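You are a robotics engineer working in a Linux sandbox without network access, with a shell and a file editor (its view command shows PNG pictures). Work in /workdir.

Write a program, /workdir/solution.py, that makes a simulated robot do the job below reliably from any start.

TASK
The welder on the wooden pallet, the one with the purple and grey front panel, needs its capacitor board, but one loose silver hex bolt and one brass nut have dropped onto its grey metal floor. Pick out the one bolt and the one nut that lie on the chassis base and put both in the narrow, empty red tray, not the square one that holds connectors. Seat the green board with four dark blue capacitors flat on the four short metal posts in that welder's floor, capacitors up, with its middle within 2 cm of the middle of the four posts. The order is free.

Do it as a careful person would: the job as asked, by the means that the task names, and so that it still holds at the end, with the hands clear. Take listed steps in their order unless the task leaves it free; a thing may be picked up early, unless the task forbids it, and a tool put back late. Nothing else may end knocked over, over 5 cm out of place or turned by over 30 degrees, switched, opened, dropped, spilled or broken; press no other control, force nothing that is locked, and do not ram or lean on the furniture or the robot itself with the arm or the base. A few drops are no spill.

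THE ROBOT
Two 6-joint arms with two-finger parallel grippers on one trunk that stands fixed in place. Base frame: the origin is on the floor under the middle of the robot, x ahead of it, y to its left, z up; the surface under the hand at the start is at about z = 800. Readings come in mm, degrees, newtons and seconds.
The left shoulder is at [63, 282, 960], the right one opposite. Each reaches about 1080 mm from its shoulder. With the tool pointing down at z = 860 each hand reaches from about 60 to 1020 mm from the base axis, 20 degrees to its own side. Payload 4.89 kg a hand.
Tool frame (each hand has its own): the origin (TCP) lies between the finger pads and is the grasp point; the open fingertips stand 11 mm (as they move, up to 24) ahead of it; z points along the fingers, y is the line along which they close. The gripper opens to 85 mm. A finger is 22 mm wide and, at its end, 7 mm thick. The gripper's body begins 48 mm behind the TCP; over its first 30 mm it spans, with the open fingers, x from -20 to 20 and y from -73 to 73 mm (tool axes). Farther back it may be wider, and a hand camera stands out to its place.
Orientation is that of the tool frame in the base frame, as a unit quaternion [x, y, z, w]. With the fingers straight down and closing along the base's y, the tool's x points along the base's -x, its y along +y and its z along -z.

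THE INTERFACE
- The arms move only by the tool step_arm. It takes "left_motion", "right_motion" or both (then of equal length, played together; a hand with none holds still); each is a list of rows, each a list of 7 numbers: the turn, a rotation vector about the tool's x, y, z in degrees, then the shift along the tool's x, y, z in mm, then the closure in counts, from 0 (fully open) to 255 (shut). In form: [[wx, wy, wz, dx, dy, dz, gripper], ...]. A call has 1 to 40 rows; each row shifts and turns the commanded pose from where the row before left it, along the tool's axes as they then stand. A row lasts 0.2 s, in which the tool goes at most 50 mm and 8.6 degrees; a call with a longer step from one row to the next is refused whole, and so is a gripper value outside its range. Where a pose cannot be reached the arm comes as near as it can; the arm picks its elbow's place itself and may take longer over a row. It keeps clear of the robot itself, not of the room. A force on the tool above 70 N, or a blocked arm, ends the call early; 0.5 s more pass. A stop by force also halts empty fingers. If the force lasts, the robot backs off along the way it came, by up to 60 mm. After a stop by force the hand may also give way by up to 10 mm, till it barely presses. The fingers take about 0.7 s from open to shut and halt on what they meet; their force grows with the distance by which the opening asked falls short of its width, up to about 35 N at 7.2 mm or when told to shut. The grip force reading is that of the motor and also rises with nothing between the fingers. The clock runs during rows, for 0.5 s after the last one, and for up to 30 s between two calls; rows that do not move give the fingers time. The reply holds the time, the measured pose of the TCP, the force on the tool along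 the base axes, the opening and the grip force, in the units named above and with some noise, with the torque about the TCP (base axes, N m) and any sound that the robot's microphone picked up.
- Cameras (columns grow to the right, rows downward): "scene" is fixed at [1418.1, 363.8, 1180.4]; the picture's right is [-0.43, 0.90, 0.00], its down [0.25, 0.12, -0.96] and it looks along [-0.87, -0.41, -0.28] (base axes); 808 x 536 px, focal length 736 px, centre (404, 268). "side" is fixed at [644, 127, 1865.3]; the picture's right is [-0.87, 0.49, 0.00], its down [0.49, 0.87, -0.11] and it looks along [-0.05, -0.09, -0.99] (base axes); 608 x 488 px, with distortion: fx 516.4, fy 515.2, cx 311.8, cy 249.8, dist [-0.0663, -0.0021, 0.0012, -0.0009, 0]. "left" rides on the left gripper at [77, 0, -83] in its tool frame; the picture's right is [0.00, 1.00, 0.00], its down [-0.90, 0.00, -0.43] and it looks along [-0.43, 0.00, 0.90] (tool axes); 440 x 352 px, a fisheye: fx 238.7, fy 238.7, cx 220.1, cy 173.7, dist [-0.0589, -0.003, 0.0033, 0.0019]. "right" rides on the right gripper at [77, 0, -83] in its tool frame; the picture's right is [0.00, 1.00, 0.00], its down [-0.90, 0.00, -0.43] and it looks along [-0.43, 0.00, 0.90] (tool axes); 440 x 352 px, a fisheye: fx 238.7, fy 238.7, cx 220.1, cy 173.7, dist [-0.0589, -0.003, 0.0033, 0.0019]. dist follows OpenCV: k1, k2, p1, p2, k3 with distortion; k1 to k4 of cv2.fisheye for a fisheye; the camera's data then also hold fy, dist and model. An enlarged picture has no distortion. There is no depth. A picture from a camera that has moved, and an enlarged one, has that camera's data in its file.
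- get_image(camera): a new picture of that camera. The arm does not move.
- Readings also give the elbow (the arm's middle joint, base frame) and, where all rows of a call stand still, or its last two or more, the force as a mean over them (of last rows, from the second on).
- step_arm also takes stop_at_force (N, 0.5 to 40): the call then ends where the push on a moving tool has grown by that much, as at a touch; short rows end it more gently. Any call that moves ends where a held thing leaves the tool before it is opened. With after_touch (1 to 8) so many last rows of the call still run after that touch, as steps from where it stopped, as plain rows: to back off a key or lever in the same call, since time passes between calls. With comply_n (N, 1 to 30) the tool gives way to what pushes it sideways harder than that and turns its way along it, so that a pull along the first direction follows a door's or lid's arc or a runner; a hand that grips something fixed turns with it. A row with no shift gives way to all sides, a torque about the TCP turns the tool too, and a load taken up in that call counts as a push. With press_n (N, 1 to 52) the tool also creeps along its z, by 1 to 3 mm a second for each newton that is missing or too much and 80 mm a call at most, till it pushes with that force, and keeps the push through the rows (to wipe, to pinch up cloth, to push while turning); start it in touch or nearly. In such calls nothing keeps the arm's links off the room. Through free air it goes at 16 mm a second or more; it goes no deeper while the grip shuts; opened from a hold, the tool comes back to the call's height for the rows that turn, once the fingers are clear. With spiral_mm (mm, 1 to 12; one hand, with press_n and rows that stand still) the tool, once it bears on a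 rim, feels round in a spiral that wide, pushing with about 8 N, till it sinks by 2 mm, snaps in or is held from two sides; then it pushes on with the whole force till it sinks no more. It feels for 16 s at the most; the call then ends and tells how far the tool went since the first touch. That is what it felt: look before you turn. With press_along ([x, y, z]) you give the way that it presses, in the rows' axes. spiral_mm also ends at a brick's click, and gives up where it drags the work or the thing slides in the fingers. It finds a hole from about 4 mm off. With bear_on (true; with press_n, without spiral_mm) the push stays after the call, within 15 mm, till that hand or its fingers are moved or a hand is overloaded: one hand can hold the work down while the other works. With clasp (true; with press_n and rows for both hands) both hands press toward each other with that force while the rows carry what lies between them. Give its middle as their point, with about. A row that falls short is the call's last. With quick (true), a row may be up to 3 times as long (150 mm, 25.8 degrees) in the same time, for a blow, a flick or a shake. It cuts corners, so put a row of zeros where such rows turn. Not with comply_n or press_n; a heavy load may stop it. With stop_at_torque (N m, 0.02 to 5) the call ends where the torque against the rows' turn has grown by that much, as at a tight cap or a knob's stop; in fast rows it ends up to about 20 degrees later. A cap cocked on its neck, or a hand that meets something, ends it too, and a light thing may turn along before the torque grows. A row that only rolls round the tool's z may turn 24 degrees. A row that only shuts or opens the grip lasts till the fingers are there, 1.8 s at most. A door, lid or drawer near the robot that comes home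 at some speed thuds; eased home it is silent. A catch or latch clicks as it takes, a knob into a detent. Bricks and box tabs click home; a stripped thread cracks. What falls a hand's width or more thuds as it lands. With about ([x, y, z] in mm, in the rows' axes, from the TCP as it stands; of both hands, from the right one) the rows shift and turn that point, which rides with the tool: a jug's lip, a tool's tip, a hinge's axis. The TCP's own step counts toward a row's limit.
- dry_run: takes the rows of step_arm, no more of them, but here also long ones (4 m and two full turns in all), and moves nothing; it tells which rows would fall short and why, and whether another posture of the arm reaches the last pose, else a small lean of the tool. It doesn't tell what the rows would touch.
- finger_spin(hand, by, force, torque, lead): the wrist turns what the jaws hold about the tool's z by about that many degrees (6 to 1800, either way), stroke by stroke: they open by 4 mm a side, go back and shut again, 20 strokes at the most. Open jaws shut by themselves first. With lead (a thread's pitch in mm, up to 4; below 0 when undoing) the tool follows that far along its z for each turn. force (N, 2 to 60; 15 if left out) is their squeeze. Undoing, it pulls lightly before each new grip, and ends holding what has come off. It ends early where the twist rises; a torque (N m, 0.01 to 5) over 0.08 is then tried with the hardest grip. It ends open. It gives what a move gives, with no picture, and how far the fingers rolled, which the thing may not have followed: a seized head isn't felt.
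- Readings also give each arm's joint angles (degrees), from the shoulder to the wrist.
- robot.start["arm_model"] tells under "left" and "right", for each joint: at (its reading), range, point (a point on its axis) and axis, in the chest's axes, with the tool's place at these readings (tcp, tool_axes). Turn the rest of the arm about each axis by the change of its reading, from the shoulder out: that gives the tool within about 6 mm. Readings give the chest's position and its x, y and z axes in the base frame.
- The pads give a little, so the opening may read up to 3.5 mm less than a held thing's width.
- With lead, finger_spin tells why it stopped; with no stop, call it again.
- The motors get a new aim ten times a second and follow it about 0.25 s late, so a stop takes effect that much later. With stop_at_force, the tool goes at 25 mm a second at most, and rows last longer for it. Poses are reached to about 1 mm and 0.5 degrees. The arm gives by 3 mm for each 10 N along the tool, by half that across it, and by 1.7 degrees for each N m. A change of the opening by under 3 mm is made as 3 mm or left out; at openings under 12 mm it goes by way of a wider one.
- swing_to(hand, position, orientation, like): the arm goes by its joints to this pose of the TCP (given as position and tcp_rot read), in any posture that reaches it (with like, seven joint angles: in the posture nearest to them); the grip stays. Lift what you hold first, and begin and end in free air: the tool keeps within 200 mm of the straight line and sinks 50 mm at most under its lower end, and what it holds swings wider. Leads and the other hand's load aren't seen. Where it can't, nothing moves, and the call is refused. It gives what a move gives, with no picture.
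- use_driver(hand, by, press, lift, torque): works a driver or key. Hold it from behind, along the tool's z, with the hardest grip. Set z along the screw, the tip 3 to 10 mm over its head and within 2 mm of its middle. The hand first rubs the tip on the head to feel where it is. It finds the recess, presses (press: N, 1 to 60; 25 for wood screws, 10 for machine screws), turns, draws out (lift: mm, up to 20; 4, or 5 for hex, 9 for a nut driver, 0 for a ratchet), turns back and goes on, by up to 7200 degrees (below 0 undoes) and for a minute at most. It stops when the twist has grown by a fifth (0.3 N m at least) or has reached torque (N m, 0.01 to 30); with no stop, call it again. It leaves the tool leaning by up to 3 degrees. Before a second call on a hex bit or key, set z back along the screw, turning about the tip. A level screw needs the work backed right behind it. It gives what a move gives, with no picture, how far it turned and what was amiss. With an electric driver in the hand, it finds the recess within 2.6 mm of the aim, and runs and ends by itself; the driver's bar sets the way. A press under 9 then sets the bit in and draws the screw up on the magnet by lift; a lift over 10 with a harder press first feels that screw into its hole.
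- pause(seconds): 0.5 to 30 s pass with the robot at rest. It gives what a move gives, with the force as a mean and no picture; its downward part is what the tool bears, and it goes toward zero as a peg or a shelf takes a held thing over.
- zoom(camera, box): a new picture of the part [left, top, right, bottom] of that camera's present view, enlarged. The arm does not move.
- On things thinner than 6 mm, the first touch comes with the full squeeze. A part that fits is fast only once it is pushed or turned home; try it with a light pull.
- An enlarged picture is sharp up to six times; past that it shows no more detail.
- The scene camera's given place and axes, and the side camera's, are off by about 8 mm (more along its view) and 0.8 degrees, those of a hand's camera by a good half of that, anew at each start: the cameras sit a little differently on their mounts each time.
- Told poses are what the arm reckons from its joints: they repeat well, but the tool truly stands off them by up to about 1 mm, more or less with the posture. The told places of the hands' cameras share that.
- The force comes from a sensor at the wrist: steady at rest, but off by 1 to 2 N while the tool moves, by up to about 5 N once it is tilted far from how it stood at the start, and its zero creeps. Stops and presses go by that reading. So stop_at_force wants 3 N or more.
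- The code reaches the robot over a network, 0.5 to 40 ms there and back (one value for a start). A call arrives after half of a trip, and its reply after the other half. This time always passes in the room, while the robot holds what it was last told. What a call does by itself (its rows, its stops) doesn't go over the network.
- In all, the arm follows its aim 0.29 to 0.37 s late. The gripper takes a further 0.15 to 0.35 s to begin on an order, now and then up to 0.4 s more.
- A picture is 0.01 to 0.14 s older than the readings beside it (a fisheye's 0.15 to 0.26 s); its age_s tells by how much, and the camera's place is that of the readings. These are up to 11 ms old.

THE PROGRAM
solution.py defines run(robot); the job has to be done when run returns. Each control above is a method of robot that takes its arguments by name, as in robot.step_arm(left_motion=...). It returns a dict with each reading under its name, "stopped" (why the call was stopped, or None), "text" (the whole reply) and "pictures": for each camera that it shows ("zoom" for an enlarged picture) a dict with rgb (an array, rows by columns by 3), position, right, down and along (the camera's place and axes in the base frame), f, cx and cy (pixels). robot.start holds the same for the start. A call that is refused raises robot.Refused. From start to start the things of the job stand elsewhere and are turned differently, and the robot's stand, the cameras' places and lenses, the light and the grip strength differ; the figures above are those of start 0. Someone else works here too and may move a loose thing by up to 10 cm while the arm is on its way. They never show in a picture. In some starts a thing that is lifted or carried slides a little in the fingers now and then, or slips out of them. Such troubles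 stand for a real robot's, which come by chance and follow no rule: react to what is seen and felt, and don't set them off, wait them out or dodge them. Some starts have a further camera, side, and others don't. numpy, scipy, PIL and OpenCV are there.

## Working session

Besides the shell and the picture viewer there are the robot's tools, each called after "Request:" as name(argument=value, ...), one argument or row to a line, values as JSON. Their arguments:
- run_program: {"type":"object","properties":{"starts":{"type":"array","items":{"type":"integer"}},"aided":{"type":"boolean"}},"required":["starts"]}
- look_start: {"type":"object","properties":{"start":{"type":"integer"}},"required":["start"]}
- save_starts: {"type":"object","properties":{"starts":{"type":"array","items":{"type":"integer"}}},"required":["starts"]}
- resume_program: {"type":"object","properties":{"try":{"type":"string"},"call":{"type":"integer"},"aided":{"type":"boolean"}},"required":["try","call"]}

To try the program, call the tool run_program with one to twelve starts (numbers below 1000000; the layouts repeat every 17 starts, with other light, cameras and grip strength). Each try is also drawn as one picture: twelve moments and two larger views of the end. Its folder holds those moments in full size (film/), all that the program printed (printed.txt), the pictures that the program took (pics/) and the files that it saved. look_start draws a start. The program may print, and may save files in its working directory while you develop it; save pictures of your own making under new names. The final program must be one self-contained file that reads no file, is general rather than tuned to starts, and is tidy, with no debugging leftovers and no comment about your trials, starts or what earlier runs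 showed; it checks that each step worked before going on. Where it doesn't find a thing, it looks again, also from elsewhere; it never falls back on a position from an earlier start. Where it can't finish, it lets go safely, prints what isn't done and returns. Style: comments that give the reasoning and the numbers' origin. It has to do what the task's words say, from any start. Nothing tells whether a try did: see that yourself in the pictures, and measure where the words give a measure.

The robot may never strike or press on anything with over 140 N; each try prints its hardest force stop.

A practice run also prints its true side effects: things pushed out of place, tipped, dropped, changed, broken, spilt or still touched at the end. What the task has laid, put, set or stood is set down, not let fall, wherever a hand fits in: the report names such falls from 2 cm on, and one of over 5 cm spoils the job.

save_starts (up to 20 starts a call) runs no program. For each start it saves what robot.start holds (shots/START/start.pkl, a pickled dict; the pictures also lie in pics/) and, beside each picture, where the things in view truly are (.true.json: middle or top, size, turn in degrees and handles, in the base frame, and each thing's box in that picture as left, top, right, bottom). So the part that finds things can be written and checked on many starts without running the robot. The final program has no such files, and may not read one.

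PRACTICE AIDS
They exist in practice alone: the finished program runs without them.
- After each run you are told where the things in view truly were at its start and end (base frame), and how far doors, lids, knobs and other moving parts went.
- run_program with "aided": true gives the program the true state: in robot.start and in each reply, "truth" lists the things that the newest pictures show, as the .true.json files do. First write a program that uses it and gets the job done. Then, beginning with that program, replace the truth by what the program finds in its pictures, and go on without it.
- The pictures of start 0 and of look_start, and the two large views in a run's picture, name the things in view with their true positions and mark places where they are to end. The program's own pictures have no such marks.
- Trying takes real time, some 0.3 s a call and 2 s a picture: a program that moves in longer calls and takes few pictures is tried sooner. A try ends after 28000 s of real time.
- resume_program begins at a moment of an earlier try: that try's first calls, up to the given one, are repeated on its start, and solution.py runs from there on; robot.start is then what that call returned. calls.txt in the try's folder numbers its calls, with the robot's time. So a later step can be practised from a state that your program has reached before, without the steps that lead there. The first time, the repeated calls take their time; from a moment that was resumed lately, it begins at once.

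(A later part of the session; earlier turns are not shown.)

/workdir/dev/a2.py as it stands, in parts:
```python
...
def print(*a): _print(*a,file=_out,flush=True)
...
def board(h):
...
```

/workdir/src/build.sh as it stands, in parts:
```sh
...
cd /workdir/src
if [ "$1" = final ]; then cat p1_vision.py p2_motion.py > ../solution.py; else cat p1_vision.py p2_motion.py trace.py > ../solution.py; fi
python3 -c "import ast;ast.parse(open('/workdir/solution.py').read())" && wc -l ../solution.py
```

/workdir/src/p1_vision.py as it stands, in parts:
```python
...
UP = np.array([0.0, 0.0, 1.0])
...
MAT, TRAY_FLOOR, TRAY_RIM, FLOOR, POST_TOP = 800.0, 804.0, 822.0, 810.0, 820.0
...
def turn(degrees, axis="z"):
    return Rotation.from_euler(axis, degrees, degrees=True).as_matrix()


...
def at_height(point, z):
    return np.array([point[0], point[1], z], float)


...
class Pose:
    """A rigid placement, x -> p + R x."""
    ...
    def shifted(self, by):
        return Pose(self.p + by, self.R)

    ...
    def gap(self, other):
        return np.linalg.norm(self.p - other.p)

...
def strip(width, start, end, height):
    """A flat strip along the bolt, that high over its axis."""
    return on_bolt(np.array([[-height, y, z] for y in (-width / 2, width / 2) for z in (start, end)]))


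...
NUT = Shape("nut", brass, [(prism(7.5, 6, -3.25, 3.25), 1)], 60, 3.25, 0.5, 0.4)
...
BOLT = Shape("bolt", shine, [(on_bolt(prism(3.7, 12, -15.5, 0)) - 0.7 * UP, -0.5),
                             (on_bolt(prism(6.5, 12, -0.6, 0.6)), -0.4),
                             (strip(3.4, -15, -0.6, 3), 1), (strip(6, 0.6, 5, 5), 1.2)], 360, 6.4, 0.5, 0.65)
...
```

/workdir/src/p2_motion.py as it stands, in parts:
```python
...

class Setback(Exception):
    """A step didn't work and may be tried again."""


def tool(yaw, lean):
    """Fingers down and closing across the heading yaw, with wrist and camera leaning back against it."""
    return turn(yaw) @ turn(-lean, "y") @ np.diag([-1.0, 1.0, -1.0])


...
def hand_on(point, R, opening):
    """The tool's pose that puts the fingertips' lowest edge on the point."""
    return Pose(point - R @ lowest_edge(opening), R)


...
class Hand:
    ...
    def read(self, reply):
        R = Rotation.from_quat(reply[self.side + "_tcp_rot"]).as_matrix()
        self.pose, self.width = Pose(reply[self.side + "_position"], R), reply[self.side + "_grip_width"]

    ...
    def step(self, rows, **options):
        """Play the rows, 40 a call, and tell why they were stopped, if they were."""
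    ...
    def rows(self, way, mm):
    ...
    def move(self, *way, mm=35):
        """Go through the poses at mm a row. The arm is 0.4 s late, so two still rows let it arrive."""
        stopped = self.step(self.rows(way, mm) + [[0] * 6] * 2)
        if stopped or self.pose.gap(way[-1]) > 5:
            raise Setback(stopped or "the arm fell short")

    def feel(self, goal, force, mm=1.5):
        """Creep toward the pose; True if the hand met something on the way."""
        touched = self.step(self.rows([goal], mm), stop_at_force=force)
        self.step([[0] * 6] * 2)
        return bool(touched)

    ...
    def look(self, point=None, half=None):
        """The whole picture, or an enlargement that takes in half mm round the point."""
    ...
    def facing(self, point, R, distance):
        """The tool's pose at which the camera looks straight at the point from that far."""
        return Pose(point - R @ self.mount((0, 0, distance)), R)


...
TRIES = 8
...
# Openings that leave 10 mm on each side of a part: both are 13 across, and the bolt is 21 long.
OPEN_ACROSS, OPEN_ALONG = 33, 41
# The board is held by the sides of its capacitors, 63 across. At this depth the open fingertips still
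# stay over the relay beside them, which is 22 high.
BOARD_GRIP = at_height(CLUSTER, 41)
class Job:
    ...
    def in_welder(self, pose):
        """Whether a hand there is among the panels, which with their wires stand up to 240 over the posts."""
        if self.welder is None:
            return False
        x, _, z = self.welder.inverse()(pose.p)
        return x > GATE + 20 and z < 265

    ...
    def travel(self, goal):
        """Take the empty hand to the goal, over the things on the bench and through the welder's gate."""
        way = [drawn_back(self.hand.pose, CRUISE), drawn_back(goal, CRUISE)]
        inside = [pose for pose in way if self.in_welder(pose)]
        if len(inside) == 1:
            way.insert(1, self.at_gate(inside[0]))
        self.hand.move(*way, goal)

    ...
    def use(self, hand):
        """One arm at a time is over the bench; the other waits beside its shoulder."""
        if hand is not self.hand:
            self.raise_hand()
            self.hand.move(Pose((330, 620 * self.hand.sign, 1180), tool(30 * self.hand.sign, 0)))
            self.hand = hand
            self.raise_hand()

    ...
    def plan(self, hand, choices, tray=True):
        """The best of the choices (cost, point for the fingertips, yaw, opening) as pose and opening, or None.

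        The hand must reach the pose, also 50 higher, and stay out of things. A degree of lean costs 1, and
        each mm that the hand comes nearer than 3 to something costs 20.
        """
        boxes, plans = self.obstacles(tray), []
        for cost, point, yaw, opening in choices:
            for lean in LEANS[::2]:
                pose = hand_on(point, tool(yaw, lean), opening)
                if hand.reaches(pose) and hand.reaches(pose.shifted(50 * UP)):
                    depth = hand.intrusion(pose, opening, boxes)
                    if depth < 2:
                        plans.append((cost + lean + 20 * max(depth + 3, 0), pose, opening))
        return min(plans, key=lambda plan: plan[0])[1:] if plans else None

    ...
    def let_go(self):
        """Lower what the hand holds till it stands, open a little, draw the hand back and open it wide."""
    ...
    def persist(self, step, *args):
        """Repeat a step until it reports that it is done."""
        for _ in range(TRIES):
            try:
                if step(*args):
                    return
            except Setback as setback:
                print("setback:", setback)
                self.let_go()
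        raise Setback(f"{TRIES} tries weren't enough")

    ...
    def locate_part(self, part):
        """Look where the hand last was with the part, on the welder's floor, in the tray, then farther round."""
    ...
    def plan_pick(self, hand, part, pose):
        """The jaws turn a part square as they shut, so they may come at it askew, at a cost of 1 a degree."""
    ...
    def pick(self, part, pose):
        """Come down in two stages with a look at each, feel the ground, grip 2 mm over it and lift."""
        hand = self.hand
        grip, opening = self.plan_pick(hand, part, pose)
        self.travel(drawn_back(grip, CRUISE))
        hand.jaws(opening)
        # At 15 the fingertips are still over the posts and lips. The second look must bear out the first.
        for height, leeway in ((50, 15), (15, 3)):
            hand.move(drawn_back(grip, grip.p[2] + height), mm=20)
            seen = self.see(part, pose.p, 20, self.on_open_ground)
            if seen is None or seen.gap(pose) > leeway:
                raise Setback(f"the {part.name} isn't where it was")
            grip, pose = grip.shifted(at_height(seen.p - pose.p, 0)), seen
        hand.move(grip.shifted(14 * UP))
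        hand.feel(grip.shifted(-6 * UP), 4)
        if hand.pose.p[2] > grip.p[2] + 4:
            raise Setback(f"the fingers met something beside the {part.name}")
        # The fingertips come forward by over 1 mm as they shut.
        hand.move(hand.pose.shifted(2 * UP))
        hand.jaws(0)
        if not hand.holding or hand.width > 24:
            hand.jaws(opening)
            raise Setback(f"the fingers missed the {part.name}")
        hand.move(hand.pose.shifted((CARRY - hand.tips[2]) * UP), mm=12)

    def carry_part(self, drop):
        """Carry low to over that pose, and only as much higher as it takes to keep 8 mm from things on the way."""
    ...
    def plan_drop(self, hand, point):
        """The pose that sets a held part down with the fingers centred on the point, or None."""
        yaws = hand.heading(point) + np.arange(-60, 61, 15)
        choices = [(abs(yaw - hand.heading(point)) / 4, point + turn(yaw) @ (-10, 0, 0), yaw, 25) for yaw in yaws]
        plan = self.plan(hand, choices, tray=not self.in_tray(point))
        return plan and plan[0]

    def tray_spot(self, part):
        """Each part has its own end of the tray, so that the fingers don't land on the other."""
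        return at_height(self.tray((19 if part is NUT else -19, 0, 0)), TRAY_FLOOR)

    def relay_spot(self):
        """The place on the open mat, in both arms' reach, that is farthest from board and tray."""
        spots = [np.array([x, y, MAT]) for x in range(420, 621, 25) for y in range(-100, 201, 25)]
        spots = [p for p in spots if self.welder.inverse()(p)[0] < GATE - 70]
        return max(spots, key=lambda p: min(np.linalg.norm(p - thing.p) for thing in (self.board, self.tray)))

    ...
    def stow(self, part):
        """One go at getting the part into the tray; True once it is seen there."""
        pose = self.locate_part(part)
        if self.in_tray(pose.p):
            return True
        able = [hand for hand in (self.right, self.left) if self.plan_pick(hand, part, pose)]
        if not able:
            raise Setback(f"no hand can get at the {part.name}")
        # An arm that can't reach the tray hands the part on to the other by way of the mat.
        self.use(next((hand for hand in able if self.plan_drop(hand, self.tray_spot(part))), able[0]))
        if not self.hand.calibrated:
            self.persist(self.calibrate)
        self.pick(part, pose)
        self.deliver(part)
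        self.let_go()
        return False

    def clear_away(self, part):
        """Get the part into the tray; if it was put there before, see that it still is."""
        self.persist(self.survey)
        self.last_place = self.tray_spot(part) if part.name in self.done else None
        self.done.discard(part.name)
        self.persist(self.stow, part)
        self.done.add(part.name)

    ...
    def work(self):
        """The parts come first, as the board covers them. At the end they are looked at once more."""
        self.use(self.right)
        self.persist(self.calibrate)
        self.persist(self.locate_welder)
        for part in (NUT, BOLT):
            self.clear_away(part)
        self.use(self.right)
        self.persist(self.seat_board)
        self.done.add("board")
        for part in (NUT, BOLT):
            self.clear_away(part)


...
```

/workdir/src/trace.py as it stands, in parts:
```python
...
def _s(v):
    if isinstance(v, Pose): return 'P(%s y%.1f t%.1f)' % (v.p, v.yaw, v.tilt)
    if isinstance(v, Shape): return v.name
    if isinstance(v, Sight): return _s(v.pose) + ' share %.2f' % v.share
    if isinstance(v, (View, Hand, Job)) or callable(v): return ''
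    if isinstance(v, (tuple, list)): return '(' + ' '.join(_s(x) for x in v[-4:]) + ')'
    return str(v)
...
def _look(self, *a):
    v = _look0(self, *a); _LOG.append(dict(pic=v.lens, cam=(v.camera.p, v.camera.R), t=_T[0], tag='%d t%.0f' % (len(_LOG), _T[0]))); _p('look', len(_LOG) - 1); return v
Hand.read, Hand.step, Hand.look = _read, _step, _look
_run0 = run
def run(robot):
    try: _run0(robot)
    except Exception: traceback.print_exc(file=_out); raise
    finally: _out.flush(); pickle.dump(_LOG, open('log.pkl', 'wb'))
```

```bash
cd /workdir/src && cp p2_motion.py p2_motion.v007.py && python3 - <<'EOF'
s=open('p2_motion.py').read()
def rep(a,b):
    global s
    assert s.count(a)==1,(s.count(a),a)
    s=s.replace(a,b)
rep('''        """Go through the poses at mm a row. The arm is 0.4 s late, so two still rows let it arrive."""
        stopped = self.step(self.rows(way, mm) + [[0] * 6] * 2)
        if stopped or self.pose.gap(way[-1]) > 5:
            raise Setback(stopped or "the arm fell short")
''','''        """Go through the poses at mm a row."""
        stopped = self.step(self.rows(way, mm) + ARRIVE)
        if not stopped and self.pose.gap(way[-1]) > 2.5:
            # Rows count from the commanded pose, so a hand that had been pushed off it ends that far off.
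            stopped = self.step(self.rows(way[-1:], mm) + ARRIVE)
        if stopped:
            # If the fingers have lost their thing, the opening tells so only when they have shut.
            self.step(ARRIVE * 3)
        if stopped or self.pose.gap(way[-1]) > 5:
            raise Setback(stopped or "the arm fell short")
''')
rep('''        self.step([[0] * 6] * 2)
        return bool(touched)''','''        self.step(ARRIVE)
        return bool(touched)''')
rep('''class Setback(Exception):''','''# The arm is nearly 0.4 s late, so two still rows let it arrive.
ARRIVE = [[0] * 6] * 2


class Setback(Exception):''')
rep('''        """Repeat a step until it reports that it is done."""
        for _ in range(TRIES):
            try:
                if step(*args):
                    return
            except Setback as setback:
                print("setback:", setback)
                self.let_go()
        raise''','''        """Repeat a step until it reports that it is done. After a setback the hand first gets free."""
        free = True
        for _ in range(TRIES):
            try:
                if not free:
                    self.let_go()
                    free = True
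                if step(*args):
                    return
            except Setback as setback:
                print("setback:", setback)
                free = False
        raise''')
rep('''        able = [hand for hand in (self.right, self.left) if self.plan_pick(hand, part, pose)]
''','''        # The welder stands before the right arm; the left one would have to lean far in, past the rear panel.
        hands = [self.right] if self.in_welder(pose) else [self.right, self.left]
        able = [hand for hand in hands if self.plan_pick(hand, part, pose)]
''')
rep('''        """Get the part into the tray; if it was put there before, see that it still is."""
''','''        """Get the part into the tray; if it was put there before, see that it still is."""
        self.use(self.right)
''')
rep('''        self.use(self.right)
        self.persist(self.seat_board)''','''        self.use(self.right)
        self.persist(self.seat_board)''')
open('p2_motion.py','w').write(s)
EOF
grep -n "short" p2_motion.py
```

```text
124:            raise Setback(stopped or "the arm fell short")
160:# The hand leans toward the robot by 10 degrees at least, which keeps the wrist short of the welder's
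402:            # The fingers' lowest edge goes a little short of the part's widest place, which the pads then cover.
403:            short = turn(yaw) @ (-4, 0, 0)
405:                choices.append((cost + askew, at_height(pose.p + short, z), yaw, OPEN_ACROSS))
407:                choices.append((cost + 120 - askew, at_height(pose((-5, 0, 0)) + short, z), yaw, OPEN_ALONG))
```

```bash
cd /workdir/src && python3 - <<'EOF'
s=open('p2_motion.py').read()
def rep(a,b):
    global s
    assert s.count(a)==1,(s.count(a),a)
    s=s.replace(a,b)
rep('''        """The best of the choices (cost, point for the fingertips, yaw, opening) as pose and opening, or None.
''','''        """The best of the choices (cost, point of the ground to grip over, yaw, opening) as pose and opening, or None.
''')
rep('''                pose = hand_on(point, tool(yaw, lean), opening)
''','''                # A part is widest about 5 over the pads' lowest corner; that place shall lie on the corner's bisector.
                short = turn(yaw) @ (5 / np.tan(np.radians(45 + lean)), 0, 0)
                pose = hand_on(point - short, tool(yaw, lean), opening)
''')
rep('''            # The fingers' lowest edge goes a little short of the part's widest place, which the pads then cover.
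            short = turn(yaw) @ (-4, 0, 0)
''','')
rep("at_height(pose.p + short, z)","at_height(pose.p, z)")
rep("at_height(pose((-5, 0, 0)) + short, z)","at_height(pose((-5, 0, 0)), z)")
rep("point + turn(yaw) @ (-10, 0, 0)","point + turn(yaw) @ (-7, 0, 0)")
rep('''        hand.move(hand.pose.shifted(2 * UP))
''','''        hand.move(hand.pose.shifted(LIFT * UP))
''')
rep('''OPEN_ACROSS, OPEN_ALONG = 33, 41
''','''OPEN_ACROSS, OPEN_ALONG = 33, 41
LIFT = 1.5
''')
open('p2_motion.py','w').write(s)
EOF
cat > exp1.py <<'EOF'

# ---- experiment: picks at various leans, on the floor and on the mat
def _truth(job, name):
    r = job.hand.reply
    for t in r.get('truth', []) or []:
        if name in t.get('name', ''): return {k: v for k, v in t.items() if k not in ('box',)}
def _work(self):
    global LEANS, LIFT
    self.use(self.right)
    self.persist(self.calibrate)
    self.persist(self.locate_welder)
    self.persist(self.survey)
    for part in (BOLT, NUT):
        self.last_place = None
        for i, (lean, lift) in enumerate([(26, 2), (26, 1.5), (22, 1.5), (26, 1.5), (18, 1.5), (10, 1.5), (26, 2), (10, 1.5)]):
            try:
                pose = self.locate_part(part)
                LEANS, LIFT = range(lean, lean + 1), lift
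                plan = self.plan_pick(self.hand, part, pose)
                print(part.name, i, lean, lift, _s(pose), 'plan', plan and _s(plan[0]), plan and plan[1])
                if plan is None:
                    continue
                self.pick(part, pose)
                print('   held', self.hand.width)
                LEANS = range(10, 27)
                if i >= 2:
                    spot = self.relay_spot()
                    drop = self.plan_drop(self.hand, spot)
                    if i >= 4:
                        drop = Pose(spot) * Pose(R=turn([0, 0, 0, 0, -50, 40, -70, 0][i])) * Pose(-spot) * drop
                    if i == 7:
                        drop = self.plan_drop(self.hand, self.tray_spot(part))
                    self.carry_part(drop)
                self.let_go()
            except Setback as e:
                print('   setback', e)
                self.let_go()
            LEANS = range(10, 27)
Job.work = _work
EOF
cat p1_vision.py p2_motion.py trace.py exp1.py > ../solution.py
```

```text
(no output)
```

Request:
run_program(
  starts=[6,15],
  aided=true,
)

```text
start 6: the program ran to its end; ended at 628 s after 347 calls; force stops 0; side effects: none; picture: runs/008_start6/film.png
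truly, at the start (base frame, mm): hex bolt middle [897.0, -47.0, 814.0], turned -90.0 degrees; red bolt tray middle [603.0, 374.0, 811.0], turned 145.0 degrees; brass nut middle [906.0, -102.0, 813.0], turned -90.0 degrees; capacitor board middle [540.0, -15.0, 825.0], turned -90.0 degrees; welder chassis board standoffs top [911.0, -66.0, 820.0], turned -86.0 degrees; spade terminal middle [708.0, 162.0, 803.0], turned 134.0 degrees; connector housing middle [678.0, -386.0, 808.0], turned -56.0 degrees; current knob middle [887.0, -246.0, 960.0], turned to 0.0 degrees (shut -135.0, open 135.0); connector housing middle [712.0, -386.0, 808.0], turned 44.0 degrees; red connector tray middle [695.0, -402.0, 811.0], turned -88.0 degrees; connector housing middle [678.0, -420.0, 808.0], turned -25.0 degrees; driver bit middle [794.0, -164.0, 818.0], slid to 0.0 (shut 0.0, open 3.0); current wire connector middle [919.0, -264.0, 1022.0], turned -105.0 degrees; current twisted wires middle [920.0, -228.0, 1015.0]; connector housing middle [712.0, -420.0, 808.0], turned -60.0 degrees; red lead middle [789.0, 96.0, 817.0]
truly, at the end (base frame, mm): hex bolt middle [580.0, 349.0, 808.0], turned -43.0 degrees; red bolt tray middle [602.0, 373.0, 811.0], turned 145.0 degrees; brass nut middle [606.0, 381.0, 807.0], turned -102.0 degrees; capacitor board middle [480.0, 49.0, 825.0], turned -88.0 degrees; welder chassis board standoffs top [911.0, -66.0, 820.0], turned -86.0 degrees; hand brush middle [360.0, 820.0, 839.0], turned -86.0 degrees; connector housing middle [678.0, -386.0, 808.0], turned -56.0 degrees; connector housing middle [678.0, -420.0, 808.0], turned -25.0 degrees; red connector tray middle [695.0, -402.0, 811.0], turned -88.0 degrees; connector housing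 middle [712.0, -386.0, 808.0], turned 44.0 degrees; current knob middle [887.0, -246.0, 960.0], turned to 0.0 degrees (shut -135.0, open 135.0)
truly, parts that move: current knob turns from -135 (shut) to 135 (open) degrees: 0 at the start, 0 to 0 on the way, 0 at the end; driver bit slides from 0 (shut) to 3 (open) mm: 0 at the start, 0 to 0 on the way, 0 at the end; fan rotor turns from 0 (shut) to 360 (open) degrees: -0 at the start, -0 to -0 on the way, -0 at the end; breaker toggle turns from -25 (shut) to 25 (open) degrees: -25 at the start, -25 to -25 on the way, -25 at the end; left pallet stop turns from 0 (shut) to 175 (open) degrees: -0 at the start, -0 to -0 on the way, -0 at the end; arc force knob turns from -135 (shut) to 135 (open) degrees: 0 at the start, 0 to 0 on the way, 0 at the end
setback: the board isn't where it was
bolt 0 26 2 P([900.7 -47.1 816.4] y-0.0 t0.0) plan P([898.6 -47.2 835.9] y1.9 t154.0) 33
   held 12.8
bolt 1 26 1.5 P([901.2 -46.8 816.4] y2.5 t0.0) plan P([899.1 -46.9 835.9] y1.9 t154.0) 33
   held 12.8
bolt 2 22 1.5 P([900.7 -47.3 816.4] y-0.0 t0.0) plan P([900.  -47.3 835.9] y1.9 t158.0) 33
   held 12.8
bolt 3 26 1.5 P([ 609.7 -103.4  806.4] y25.0 t0.0) plan P([ 607.7 -104.2  825.9] y22.9 t154.0) 33
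   setback the fingers missed the bolt
bolt 4 18 1.5 P([ 611.8 -102.   806.4] y25.0 t0.0) plan P([ 612.4 -101.8  825.7] y23.0 t162.0) 33
   held 12.8
bolt 5 10 1.5 P([612.8 -98.6 806.4] y-25.0 t0.0) plan P([ 615.7 -100.1  825. ] y-26.8 t170.0) 33
   held 12.8
bolt 6 26 2 P([ 614.7 -104.1  806.4] y67.5 t0.0) plan P([ 613.9 -106.1  825.9] y67.7 t154.0) 33
   held 11.2
bolt 7 10 1.5 P([609.  -95.4 806.4] y-52.5 t0.0) plan P([611.  -97.9 825. ] y-51.4 t170.0) 33
   held 12.8
nut 0 26 2 P([ 905.5 -102.4  813.2] y-0.0 t0.0) plan P([ 903.4 -102.3  835.9] y-1.4 t154.0) 33
   held 13.2
nut 1 26 1.5 P([ 905.3 -102.9  813.2] y-2.5 t0.0) plan P([ 903.2 -102.8  835.9] y-1.4 t154.0) 33
   held 13.2
nut 2 22 1.5 P([ 905.4 -103.   813.2] y-0.0 t0.0) plan P([ 904.7 -103.   835.9] y-1.4 t158.0) 33
   held 13.2
nut 3 26 1.5 P([ 611.5 -105.2  803.2] y22.5 t0.0) plan P([ 609.6 -106.   825.9] y22.7 t154.0) 33
   held 12.8
nut 4 18 1.5 P([ 610.9 -104.4  803.2] y22.5 t0.0) plan P([ 611.5 -104.1  825.7] y22.8 t162.0) 33
   held 12.8
nut 5 10 1.5 P([611.2 -96.6 803.2] y32.5 t0.0) plan P([614.  -94.8 825. ] y33.4 t170.0) 33
   held 12.8
nut 6 26 2 P([ 616.6 -107.2  803.2] y2.5 t0.0) plan P([ 614.5 -107.3  825.9] y2.3 t154.0) 33
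   held 12.8
nut 7 10 1.5 P([612.2 -92.6 803.2] y12.5 t0.0) plan P([615.3 -91.8 825. ] y13.7 t170.0) 33
   held 12.8
not seen in its place: nut, bolt, board

start 15: the program ran to its end; ended at 630 s after 343 calls; force stops 0; side effects: none; picture: runs/008_start15/film.png
truly, at the start (base frame, mm): hex bolt middle [847.0, -97.0, 814.0], turned -90.0 degrees; red bolt tray middle [447.0, 314.0, 811.0], turned -53.0 degrees; brass nut middle [856.0, -152.0, 813.0], turned -90.0 degrees; capacitor board middle [350.0, -8.0, 825.0], turned -90.0 degrees; welder chassis board standoffs top [861.0, -116.0, 820.0], turned -86.0 degrees; spade terminal middle [658.0, 112.0, 803.0], turned 134.0 degrees; sleeved lead connector middle [662.0, 40.0, 803.0], turned 162.0 degrees; current twisted wires middle [870.0, -278.0, 1015.0]; current knob middle [837.0, -296.0, 960.0], turned to 0.0 degrees (shut -135.0, open 135.0); spare black air screwdriver middle [684.0, 326.0, 821.0], turned 0.0 degrees; current wire connector middle [869.0, -314.0, 1022.0], turned -105.0 degrees; lamp wire connector middle [895.0, -198.0, 1009.0], turned -113.0 degrees; driver bit middle [744.0, -214.0, 818.0], slid to 0.0 (shut 0.0, open 3.0); lamp twisted wires middle [893.0, -232.0, 1002.0]; left pallet stop middle [758.0, 217.0, 800.0], turned to -0.0 degrees (shut 0.0, open 175.0); screw dish middle [737.0, -136.0, 810.0], turned -90.0 degrees
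truly, at the end (base frame, mm): hex bolt middle [422.0, 292.0, 808.0], turned -37.0 degrees; red bolt tray middle [447.0, 314.0, 811.0], turned -53.0 degrees; brass nut middle [456.0, 318.0, 807.0], turned -95.0 degrees; capacitor board middle [350.0, -8.0, 825.0], turned -90.0 degrees; welder chassis board standoffs top [861.0, -116.0, 820.0], turned -86.0 degrees; hand brush middle [310.0, 770.0, 839.0], turned -86.0 degrees; current knob middle [837.0, -296.0, 960.0], turned to 0.0 degrees (shut -135.0, open 135.0); current twisted wires middle [870.0, -278.0, 1015.0]; current wire connector middle [869.0, -314.0, 1022.0], turned -105.0 degrees; driver bit middle [741.0, -216.0, 818.0], slid to 0.0 (shut 0.0, open 3.0); connector housing middle [628.0, -436.0, 808.0], turned -56.0 degrees; screw dish middle [737.0, -136.0, 810.0], turned -90.0 degrees; lamp wire connector middle [895.0, -198.0, 1009.0], turned -113.0 degrees; lamp twisted wires middle [893.0, -232.0, 1002.0]; connector housing middle [662.0, -436.0, 808.0], turned 44.0 degrees; arc force twisted wires middle [904.0, -259.0, 1018.0]
truly, parts that move: current knob turns from -135 (shut) to 135 (open) degrees: 0 at the start, 0 to 0 on the way, 0 at the end; driver bit slides from 0 (shut) to 3 (open) mm: 0 at the start, 0 to 0 on the way, 0 at the end; left pallet stop turns from 0 (shut) to 175 (open) degrees: -0 at the start, -0 to -0 on the way, -0 at the end; fan rotor turns from 0 (shut) to 360 (open) degrees: -0 at the start, -0 to -0 on the way, -0 at the end; arc force knob turns from -135 (shut) to 135 (open) degrees: 0 at the start, 0 to 0 on the way, 0 at the end; breaker toggle turns from -25 (shut) to 25 (open) degrees: -25 at the start, -25 to -25 on the way, -25 at the end
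bolt 0 26 2 P([851.8 -97.3 816.4] y-0.0 t0.0) plan P([849.6 -97.4 835.9] y0.2 t154.0) 33
   held 12.9
bolt 1 26 1.5 P([851.8 -97.3 816.4] y-0.0 t0.0) plan P([849.6 -97.3 835.9] y0.2 t154.0) 33
   held 12.9
bolt 2 22 1.5 P([850.6 -97.  816.4] y2.5 t0.0) plan P([849.9 -97.1 835.9] y5.2 t158.0) 33
   held 12.9
bolt 3 26 1.5 P([ 585.2 -105.2  806.4] y25.0 t0.0) plan P([ 583.3 -106.1  825.9] y23.9 t154.0) 33
   held 12.9
bolt 4 18 1.5 P([ 586.2 -103.9  806.4] y25.0 t0.0) plan P([ 586.8 -103.6  825.7] y24.0 t162.0) 33
   held 12.9
bolt 5 10 1.5 P([586.3 -98.  806.4] y-22.5 t0.0) plan P([589.3 -99.1 825. ] y-20.5 t170.0) 33
   held 12.9
bolt 6 26 2 P([ 590.7 -106.7  806.4] y57.5 t0.0) plan P([ 589.6 -108.5  825.9] y58.6 t154.0) 33
   held 11.3
bolt 7 10 1.5 P([588.7 -96.1 806.4] y-42.5 t0.0) plan P([591.1 -98.2 825. ] y-40.5 t170.0) 33
   held 12.9
nut 0 26 2 P([ 856.  -151.8  813.2] y-0.0 t0.0) plan P([ 853.9 -151.9  835.9] y1.6 t154.0) 33
   held 13.3
nut 1 26 1.5 P([ 855.2 -152.6  813.2] y2.5 t0.0) plan P([ 853.1 -152.7  835.9] y1.6 t154.0) 33
   held 12.9
nut 2 22 1.5 P([ 856.1 -153.4  813.2] y-0.0 t0.0) plan P([ 855.4 -153.5  835.9] y1.5 t158.0) 33
   held 12.9
nut 3 26 1.5 P([ 585.5 -104.4  803.2] y20.0 t0.0) plan P([ 583.5 -105.1  825.9] y19.0 t154.0) 33
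   held 13.3
nut 4 18 1.5 P([ 586.8 -104.5  803.2] y20.0 t0.0) plan P([ 587.4 -104.3  825.7] y18.9 t162.0) 33
   held 13.3
nut 5 10 1.5 P([587.7 -96.9 803.2] y35.0 t0.0) plan P([590.4 -95.1 825. ] y34.5 t170.0) 33
   held 12.9
nut 6 26 2 P([ 590.7 -107.8  803.2] y5.0 t0.0) plan P([ 588.6 -107.9  825.9] y3.5 t154.0) 33
   held 12.9
nut 7 10 1.5 P([590.  -94.7 803.2] y12.5 t0.0) plan P([593.2 -93.9 825. ] y14.5 t170.0) 33
   held 12.9
not seen in its place: nut, bolt, board
```

```bash
cd /workdir && grep -n -B22 -A22 "fingers missed" runs/008_start6/trace.txt | cut -c1-200; grep -n -B14 -A3 "w 11.2" runs/008_start6/trace.txt | head -30 | cut -c1-200
```

```text
120- 153.9    step r 32 {'stop_at_force': 4.5} P([ 617.1 -101.2  826. ] y22.7 t170.2) tipz 800.0 w 12.4 F [-0.5, -0.3, 0.3] stopped in row 32 (right hand): the force on the tool changed by as much as 
121- 155.9    step r 1  P([ 617.1 -101.2  826. ] y22.7 t170.2) tipz 800.3 w 24.0 F [-0.6, -0.4, -0.2]  
122- 158.7    step r 11  P([ 601. -108.  925.] y22.7 t170.2) tipz 899.3 w 24.0 F [-0.3, 0.1, -0.6]  
123- 160.5    step r 1  P([ 601. -108.  925.] y22.7 t170.2) tipz 912.1 w 84.8 F [-0.2, 0.1, -0.8]  
124- 160.5  > locate_part ( bolt)
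125- 162.3    step r 6  P([ 567.1 -124.4  947. ] y22.9 t174.8) tipz 934.9 w 84.8 F [-0.4, 0.1, -0.3]  
126- 162.3    look 22
127- 162.3    find_shape ( bolt [ 610.9 -103.9  800. ] 20) -> P([ 609.7 -103.4  806.4] y25.0 t0.0) 0.73 0.72
128- 162.3  > pick ( bolt P([ 609.7 -103.4  806.4] y25.0 t0.0))
129- 164.7    step r 7  P([ 563.5 -122.8  925.2] y22.8 t153.8) tipz 910.3 w 84.8 F [-1.3, -0.2, -0.4]  
130- 166.3    step r 1  P([ 563.5 -122.8  925.2] y22.8 t153.8) tipz 899.3 w 32.8 F [-1.3, -0.6, -0.3]  
131- 167.9    step r 5  P([ 585.  -113.9  876.5] y22.9 t154.0) tipz 850.6 w 32.8 F [-1.3, -0.7, -0.1]  
132- 167.9    look 23
133- 167.9    find_shape ( bolt [ 609.7 -103.4  800. ] 20) -> P([ 607.7 -104.4  806.4] y25.0 t0.0) 0.62 0.61
134- 169.6    step r 4  P([ 599.1 -107.8  840.5] y23.4 t154.3) tipz 814.6 w 32.8 F [-1.6, -0.7, 0.0]  
135- 169.6    look 24
136- 169.6    find_shape ( bolt [ 607.7 -104.4  800. ] 20) -> P([ 606.2 -104.9  806.4] y25.0 t0.0) 0.61 0.60
137- 171.1    step r 3  P([ 603.5 -105.9  839.3] y22.9 t154.0) tipz 813.4 w 32.8 F [-1.4, -0.3, -0.3]  
138- 174.0    step r 13 {'stop_at_force': 4} P([ 604.5 -105.5  825.8] y22.8 t154.0) tipz 799.9 w 32.8 F [-0.7, -1.0, 0.3] stopped in row 12 (right hand): the force on the tool changed by as much as wa
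139- 176.2    step r 3  P([ 604.6 -105.6  827. ] y22.9 t154.0) tipz 801.1 w 32.8 F [-0.8, -0.7, -0.5]  
140- 177.6    step r 1  P([ 603.4 -105.8  832. ] y22.9 t154.0) tipz 805.4 w 0.0 F [-5.7, -2.0, 10.3]  
141- 179.2    step r 1  P([ 603.4 -105.9  832. ] y22.9 t154.0) tipz 806.1 w 32.8 F [-0.8, -0.7, -0.5]  
142: 179.2    !! pick Setback('the fingers missed the bolt')
143- 179.2  > let_go ()
144- 182.1    step r 11  P([ 562.8 -123.7  920.4] y22.9 t154.0) tipz 894.5 w 32.8 F [-1.3, 0.0, -0.5]  
145- 183.3    step r 3  P([ 561.7 -123.5  924.3] y22.9 t154.0) tipz 898.4 w 32.8 F [-0.9, -0.5, -0.8]  
146- 184.7    step r 1  P([ 561.7 -123.5  924.2] y22.9 t154.0) tipz 909.5 w 85.2 F [-1.0, -0.7, -0.7]  
147- 184.7  > locate_part ( bolt)
148- 186.9    step r 8  P([ 559.7 -126.3  948.4] y22.8 t174.5) tipz 936.4 w 85.2 F [-1.1, -0.1, -0.7]  
149- 186.9    look 25
150- 186.9    find_shape ( bolt [ 603.8 -105.8  800. ] 20) -> P([ 611.8 -102.   806.4] y25.0 t0.0) 0.71 0.70
151- 186.9  > pick ( bolt P([ 611.8 -102.   806.4] y25.0 t0.0))
152- 189.0    step r 6  P([ 583.1 -114.4  924. ] y22.9 t162.3) tipz 910.2 w 85.2 F [-1.1, 0.0, 0.0]  
153- 190.6    step r 1  P([ 583.  -114.4  924. ] y22.9 t162.3) tipz 898.3 w 33.2 F [-1.4, 0.0, -0.3]  
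154- 192.2    step r 5  P([ 596.9 -107.8  876.7] y22.9 t162.3) tipz 851.0 w 33.2 F [-1.3, 0.0, -0.1]  
155- 192.2    look 26
156- 192.2    find_shape ( bolt [ 611.8 -102.   800. ] 20) -> P([ 611.3 -102.   806.4] y25.0 t0.0) 0.68 0.66
157- 193.9    step r 4  P([ 608.1 -103.5  840.2] y23.4 t161.9) tipz 814.5 w 33.2 F [-1.0, -0.2, -0.3]  
158- 193.9    look 27
159- 193.9    find_shape ( bolt [ 611.3 -102.   800. ] 20) -> P([ 610.1 -102.5  806.4] y25.0 t0.0) 0.64 0.62
160- 195.5    step r 3  P([ 610.2 -102.6  839.6] y22.8 t161.7) tipz 813.9 w 33.2 F [-0.9, 0.0, 0.5]  
161- 198.5    step r 14 {'stop_at_force': 4} P([ 610.8 -102.6  825.4] y22.8 t161.7) tipz 799.7 w 33.2 F [-0.7, -0.7, 0.4] stopped in row 13 (right hand): the force on the tool changed by as much as wa
162- 200.7    step r 3  P([ 610.8 -102.5  826.8] y22.8 t161.7) tipz 801.1 w 33.2 F [-1.1, -0.7, 0.1]  
163- 202.1    step r 1  P([ 611.2 -102.5  827. ] y22.8 t161.9) tipz 800.3 w 12.8 F [-0.7, -0.7, -0.1]  
164- 203.9    step r 6  P([ 611.  -102.7  868.5] y22.8 t161.9) tipz 841.8 w 12.8 F [-1.0, -0.5, -0.5]  
197- 261.9    look 31
198- 261.9    find_shape ( bolt [ 615.  -109.6  800. ] 20) -> P([ 614.7 -104.1  806.4] y67.5 t0.0) 0.76 0.72
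199- 261.9  > pick ( bolt P([ 614.7 -104.1  806.4] y67.5 t0.0))
200- 265.2    step r 12  P([ 595.5 -151.9  925.6] y67.7 t153.9) tipz 910.9 w 85.2 F [-1.7, -0.6, -0.2]  
201- 266.8    step r 1  P([ 595.5 -151.9  925.6] y67.7 t153.9) tipz 899.7 w 33.2 F [-2.0, -0.9, -0.4]  
202- 268.4    step r 5  P([ 604.9 -128.1  875.5] y67.7 t154.4) tipz 849.6 w 33.2 F [-1.8, -1.4, 0.3]  
203- 268.4    look 32
204- 268.4    find_shape ( bolt [ 614.7 -104.1  800. ] 20) -> P([ 617.2 -105.6  806.4] y65.0 t0.0) 0.67 0.65
205- 270.1    step r 4  P([ 613.8 -114.8  840.8] y67.7 t153.9) tipz 814.9 w 33.2 F [-1.3, -0.8, 0.4]  
206- 270.1    look 33
207- 270.1    find_shape ( bolt [ 617.2 -105.6  800. ] 20) -> P([ 616.7 -106.1  806.4] y65.0 t0.0) 0.64 0.62
208- 271.7    step r 3  P([ 615.3 -108.2  840.3] y67.7 t153.9) tipz 814.4 w 33.2 F [-1.4, -1.5, -0.5]  
209- 274.7    step r 14 {'stop_at_force': 4} P([ 615.9 -108.4  825.8] y67.7 t153.9) tipz 799.9 w 33.2 F [-1.0, -1.2, 0.4] stopped in row 12 (right hand): the force on the tool changed by as much as wa
210- 276.9    step r 3  P([ 615.8 -107.5  828. ] y67.7 t153.9) tipz 802.1 w 33.2 F [-1.1, -1.3, -0.1]  
211: 278.3    step r 1  P([ 615.6 -107.8  829.7] y67.8 t153.8) tipz 802.9 w 11.2 F [-2.7, -1.6, 5.5]  
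212: 280.1    step r 6  P([ 615.1 -107.9  867. ] y67.7 t153.9) tipz 840.2 w 11.2 F [-1.5, -1.4, -0.7]  
213: 285.3  step r 23  P([617.2 -97.3 868.4] y-47.0 t169.7) tipz 842.3 w 11.2 F [0.1, 0.0, -0.7]  
214- 285.3  > let_go ()
215: 291.3    step r 32 {'stop_at_force': 4.5} P([617.2 -96.6 831.1] y-47.0 t169.7) tipz 805.0 w 11.2 F [-0.2, -0.2, 0.1] stopped in row 27 (right hand): the force on the tool changed by as much as wa
216- 293.5    step r 1  P([617.2 -96.6 831.1] y-47.0 t169.7) tipz 805.3 w 22.8 F [-0.4, 0.0, -0.1]  
217- 296.1    step r 10  P([606.  -84.  924.6] y-47.0 t169.7) tipz 898.8 w 22.8 F [0.0, 0.2, -0.7]  
218- 297.9    step r 1  P([606.  -84.  924.6] y-47.0 t169.7) tipz 911.6 w 84.8 F [-0.1, 0.4, -0.9]  
```

```bash
cd /workdir && python3 - <<'EOF'
import re
for d in ('008_start6','008_start15'):
    print(d)
    for l in open(f'runs/{d}/trace.txt'):
        m=re.search(r'F \[([^\]]*)\]',l)
        if m:
            f=[float(x) for x in m.group(1).split(',')]
            if max(abs(f[0]),abs(f[1]))>1.8 or abs(f[2])>2.6: print(l[:170].rstrip())
    print([l.split('->')[-1].strip()[-9:] for l in open(f'runs/{d}/trace.txt') if 'find_shape ( bolt' in l])
EOF
```

```text
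008_start6
 177.6    step r 1  P([ 603.4 -105.8  832. ] y22.9 t154.0) tipz 805.4 w 0.0 F [-5.7, -2.0, 10.3]
 266.8    step r 1  P([ 595.5 -151.9  925.6] y67.7 t153.9) tipz 899.7 w 33.2 F [-2.0, -0.9, -0.4]
 278.3    step r 1  P([ 615.6 -107.8  829.7] y67.8 t153.8) tipz 802.9 w 11.2 F [-2.7, -1.6, 5.5]
 456.0    step r 14 {'stop_at_force': 4} P([ 610.2 -105.9  825.6] y22.7 t153.9) tipz 799.7 w 33.2 F [-1.9, -0.9, 0.3] stopped in row 12 (right hand): the force on the too
['0.77 0.78', '0.76 0.78', '0.71 0.72', '0.77 0.79', '0.76 0.76', '0.70 0.71', '0.79 0.81', '0.79 0.79', '0.72 0.73', '0.73 0.72', '0.62 0.61', '0.61 0.60', '0.71 0.70', '0.68 0.66', '0.64 0.62', '0.76 0.74', '0.71 0.68', '0.65 0.63', '0.76 0.72', '0.67 0.65', '0.64 0.62', '0.78 0.77', '0.73 0.69', '0.66 0.64']
008_start15
 278.3    step r 1  P([ 589.1 -110.2  828.7] y58.4 t154.0) tipz 801.9 w 11.7 F [0.3, -0.2, 3.6]
 332.6    step r 32 {'stop_at_force': 4.5} P([426.6 297.5 829.3] y56.0 t170.1) tipz 803.3 w 12.9 F [-0.6, -2.3, 4.3] stopped in row 29 (right hand): the force on the tool
['0.78 0.78', '0.79 0.80', '0.73 0.73', '0.77 0.78', '0.79 0.80', '0.72 0.73', '0.77 0.79', '0.81 0.82', '0.75 0.76', '0.75 0.73', '0.69 0.65', '0.63 0.60', '0.74 0.73', '0.70 0.69', '0.66 0.64', '0.77 0.76', '0.74 0.71', '0.69 0.66', '0.76 0.74', '0.69 0.67', '0.68 0.65', '0.81 0.78', '0.74 0.72', '0.70 0.67']
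```

```bash
cd /workdir/src && python3 - <<'EOF'
s=open('trace.py').read()
s=s.replace("tag='%d t%.0f' % (len(_LOG), _T[0])))","tag='%d t%.0f' % (len(_LOG), _T[0]), truth=_last[0].get('truth')))")
s=s.replace('''_run0 = run
def run(robot):
    try: _run0(robot)''','''_run0 = run
_last = [{}]
class _Proxy:
    def __init__(self, robot): self._r = robot
    def __getattr__(self, n):
        f = getattr(self._r, n)
        if n not in ('get_image', 'zoom'): return f
        def g(**k):
            _last[0] = f(**k); return _last[0]
        return g
def run(robot):
    try: _run0(_Proxy(robot))''')
open('trace.py','w').write(s)
EOF
cat > exp2.py <<'EOF'

# ---- experiment: pictures of both parts on the mat, the rail and the pallet, at many turns
def _work(self):
    self.use(self.right)
    self.persist(self.calibrate)
    self.persist(self.locate_welder)
    self.persist(self.survey)
    hand = self.hand
    rng = np.random.default_rng(int(abs(self.board.p[0])))
    for part in (BOLT, NUT):
        self.last_place = None
        spots = [None] * 3 + [(-95, 45), (-125, 45), (-150, 45), (-185, 45)] if part is BOLT else [None, (-95, 45), (-125, 45), (-150, 45)]
        for i, spot in enumerate(spots + ['tray']):
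            try:
                pose = self.locate_part(part)
                plan = self.plan_pick(hand, part, pose)
                print(part.name, i, _s(pose), 'plan', plan and _s(plan[0]), plan and plan[1])
                if plan is None:
                    break
                self.pick(part, pose)
                print('   held', hand.width)
                if spot == 'tray':
                    self.carry_part(self.plan_drop(hand, self.tray_spot(part)))
                    self.let_go()
                    break
                if spot is None:
                    p = self.relay_spot()
                    yaw = rng.uniform(-70, 100)
                else:
                    p, yaw = at_height(self.welder((*spot, 0)), MAT), rng.uniform(-20, 20)
                self.carry_part(hand_on(p, tool(yaw, 10), 25))
                self.let_go()
                for yaw, lean, d in [(-60, 5, 260), (0, 5, 260), (60, 5, 260), (100, 15, 200)] if spot is None else [(0, 5, 260), (20, 15, 200)]:
                    self.travel(hand.facing(p, tool(yaw, lean), d))
                    hand.look(p, 90)
            except Setback as e:
                print('   setback', e)
                self.let_go()
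Job.work = _work
EOF
cat p1_vision.py p2_motion.py trace.py exp2.py > ../solution.py
```

```text
(no output)
```

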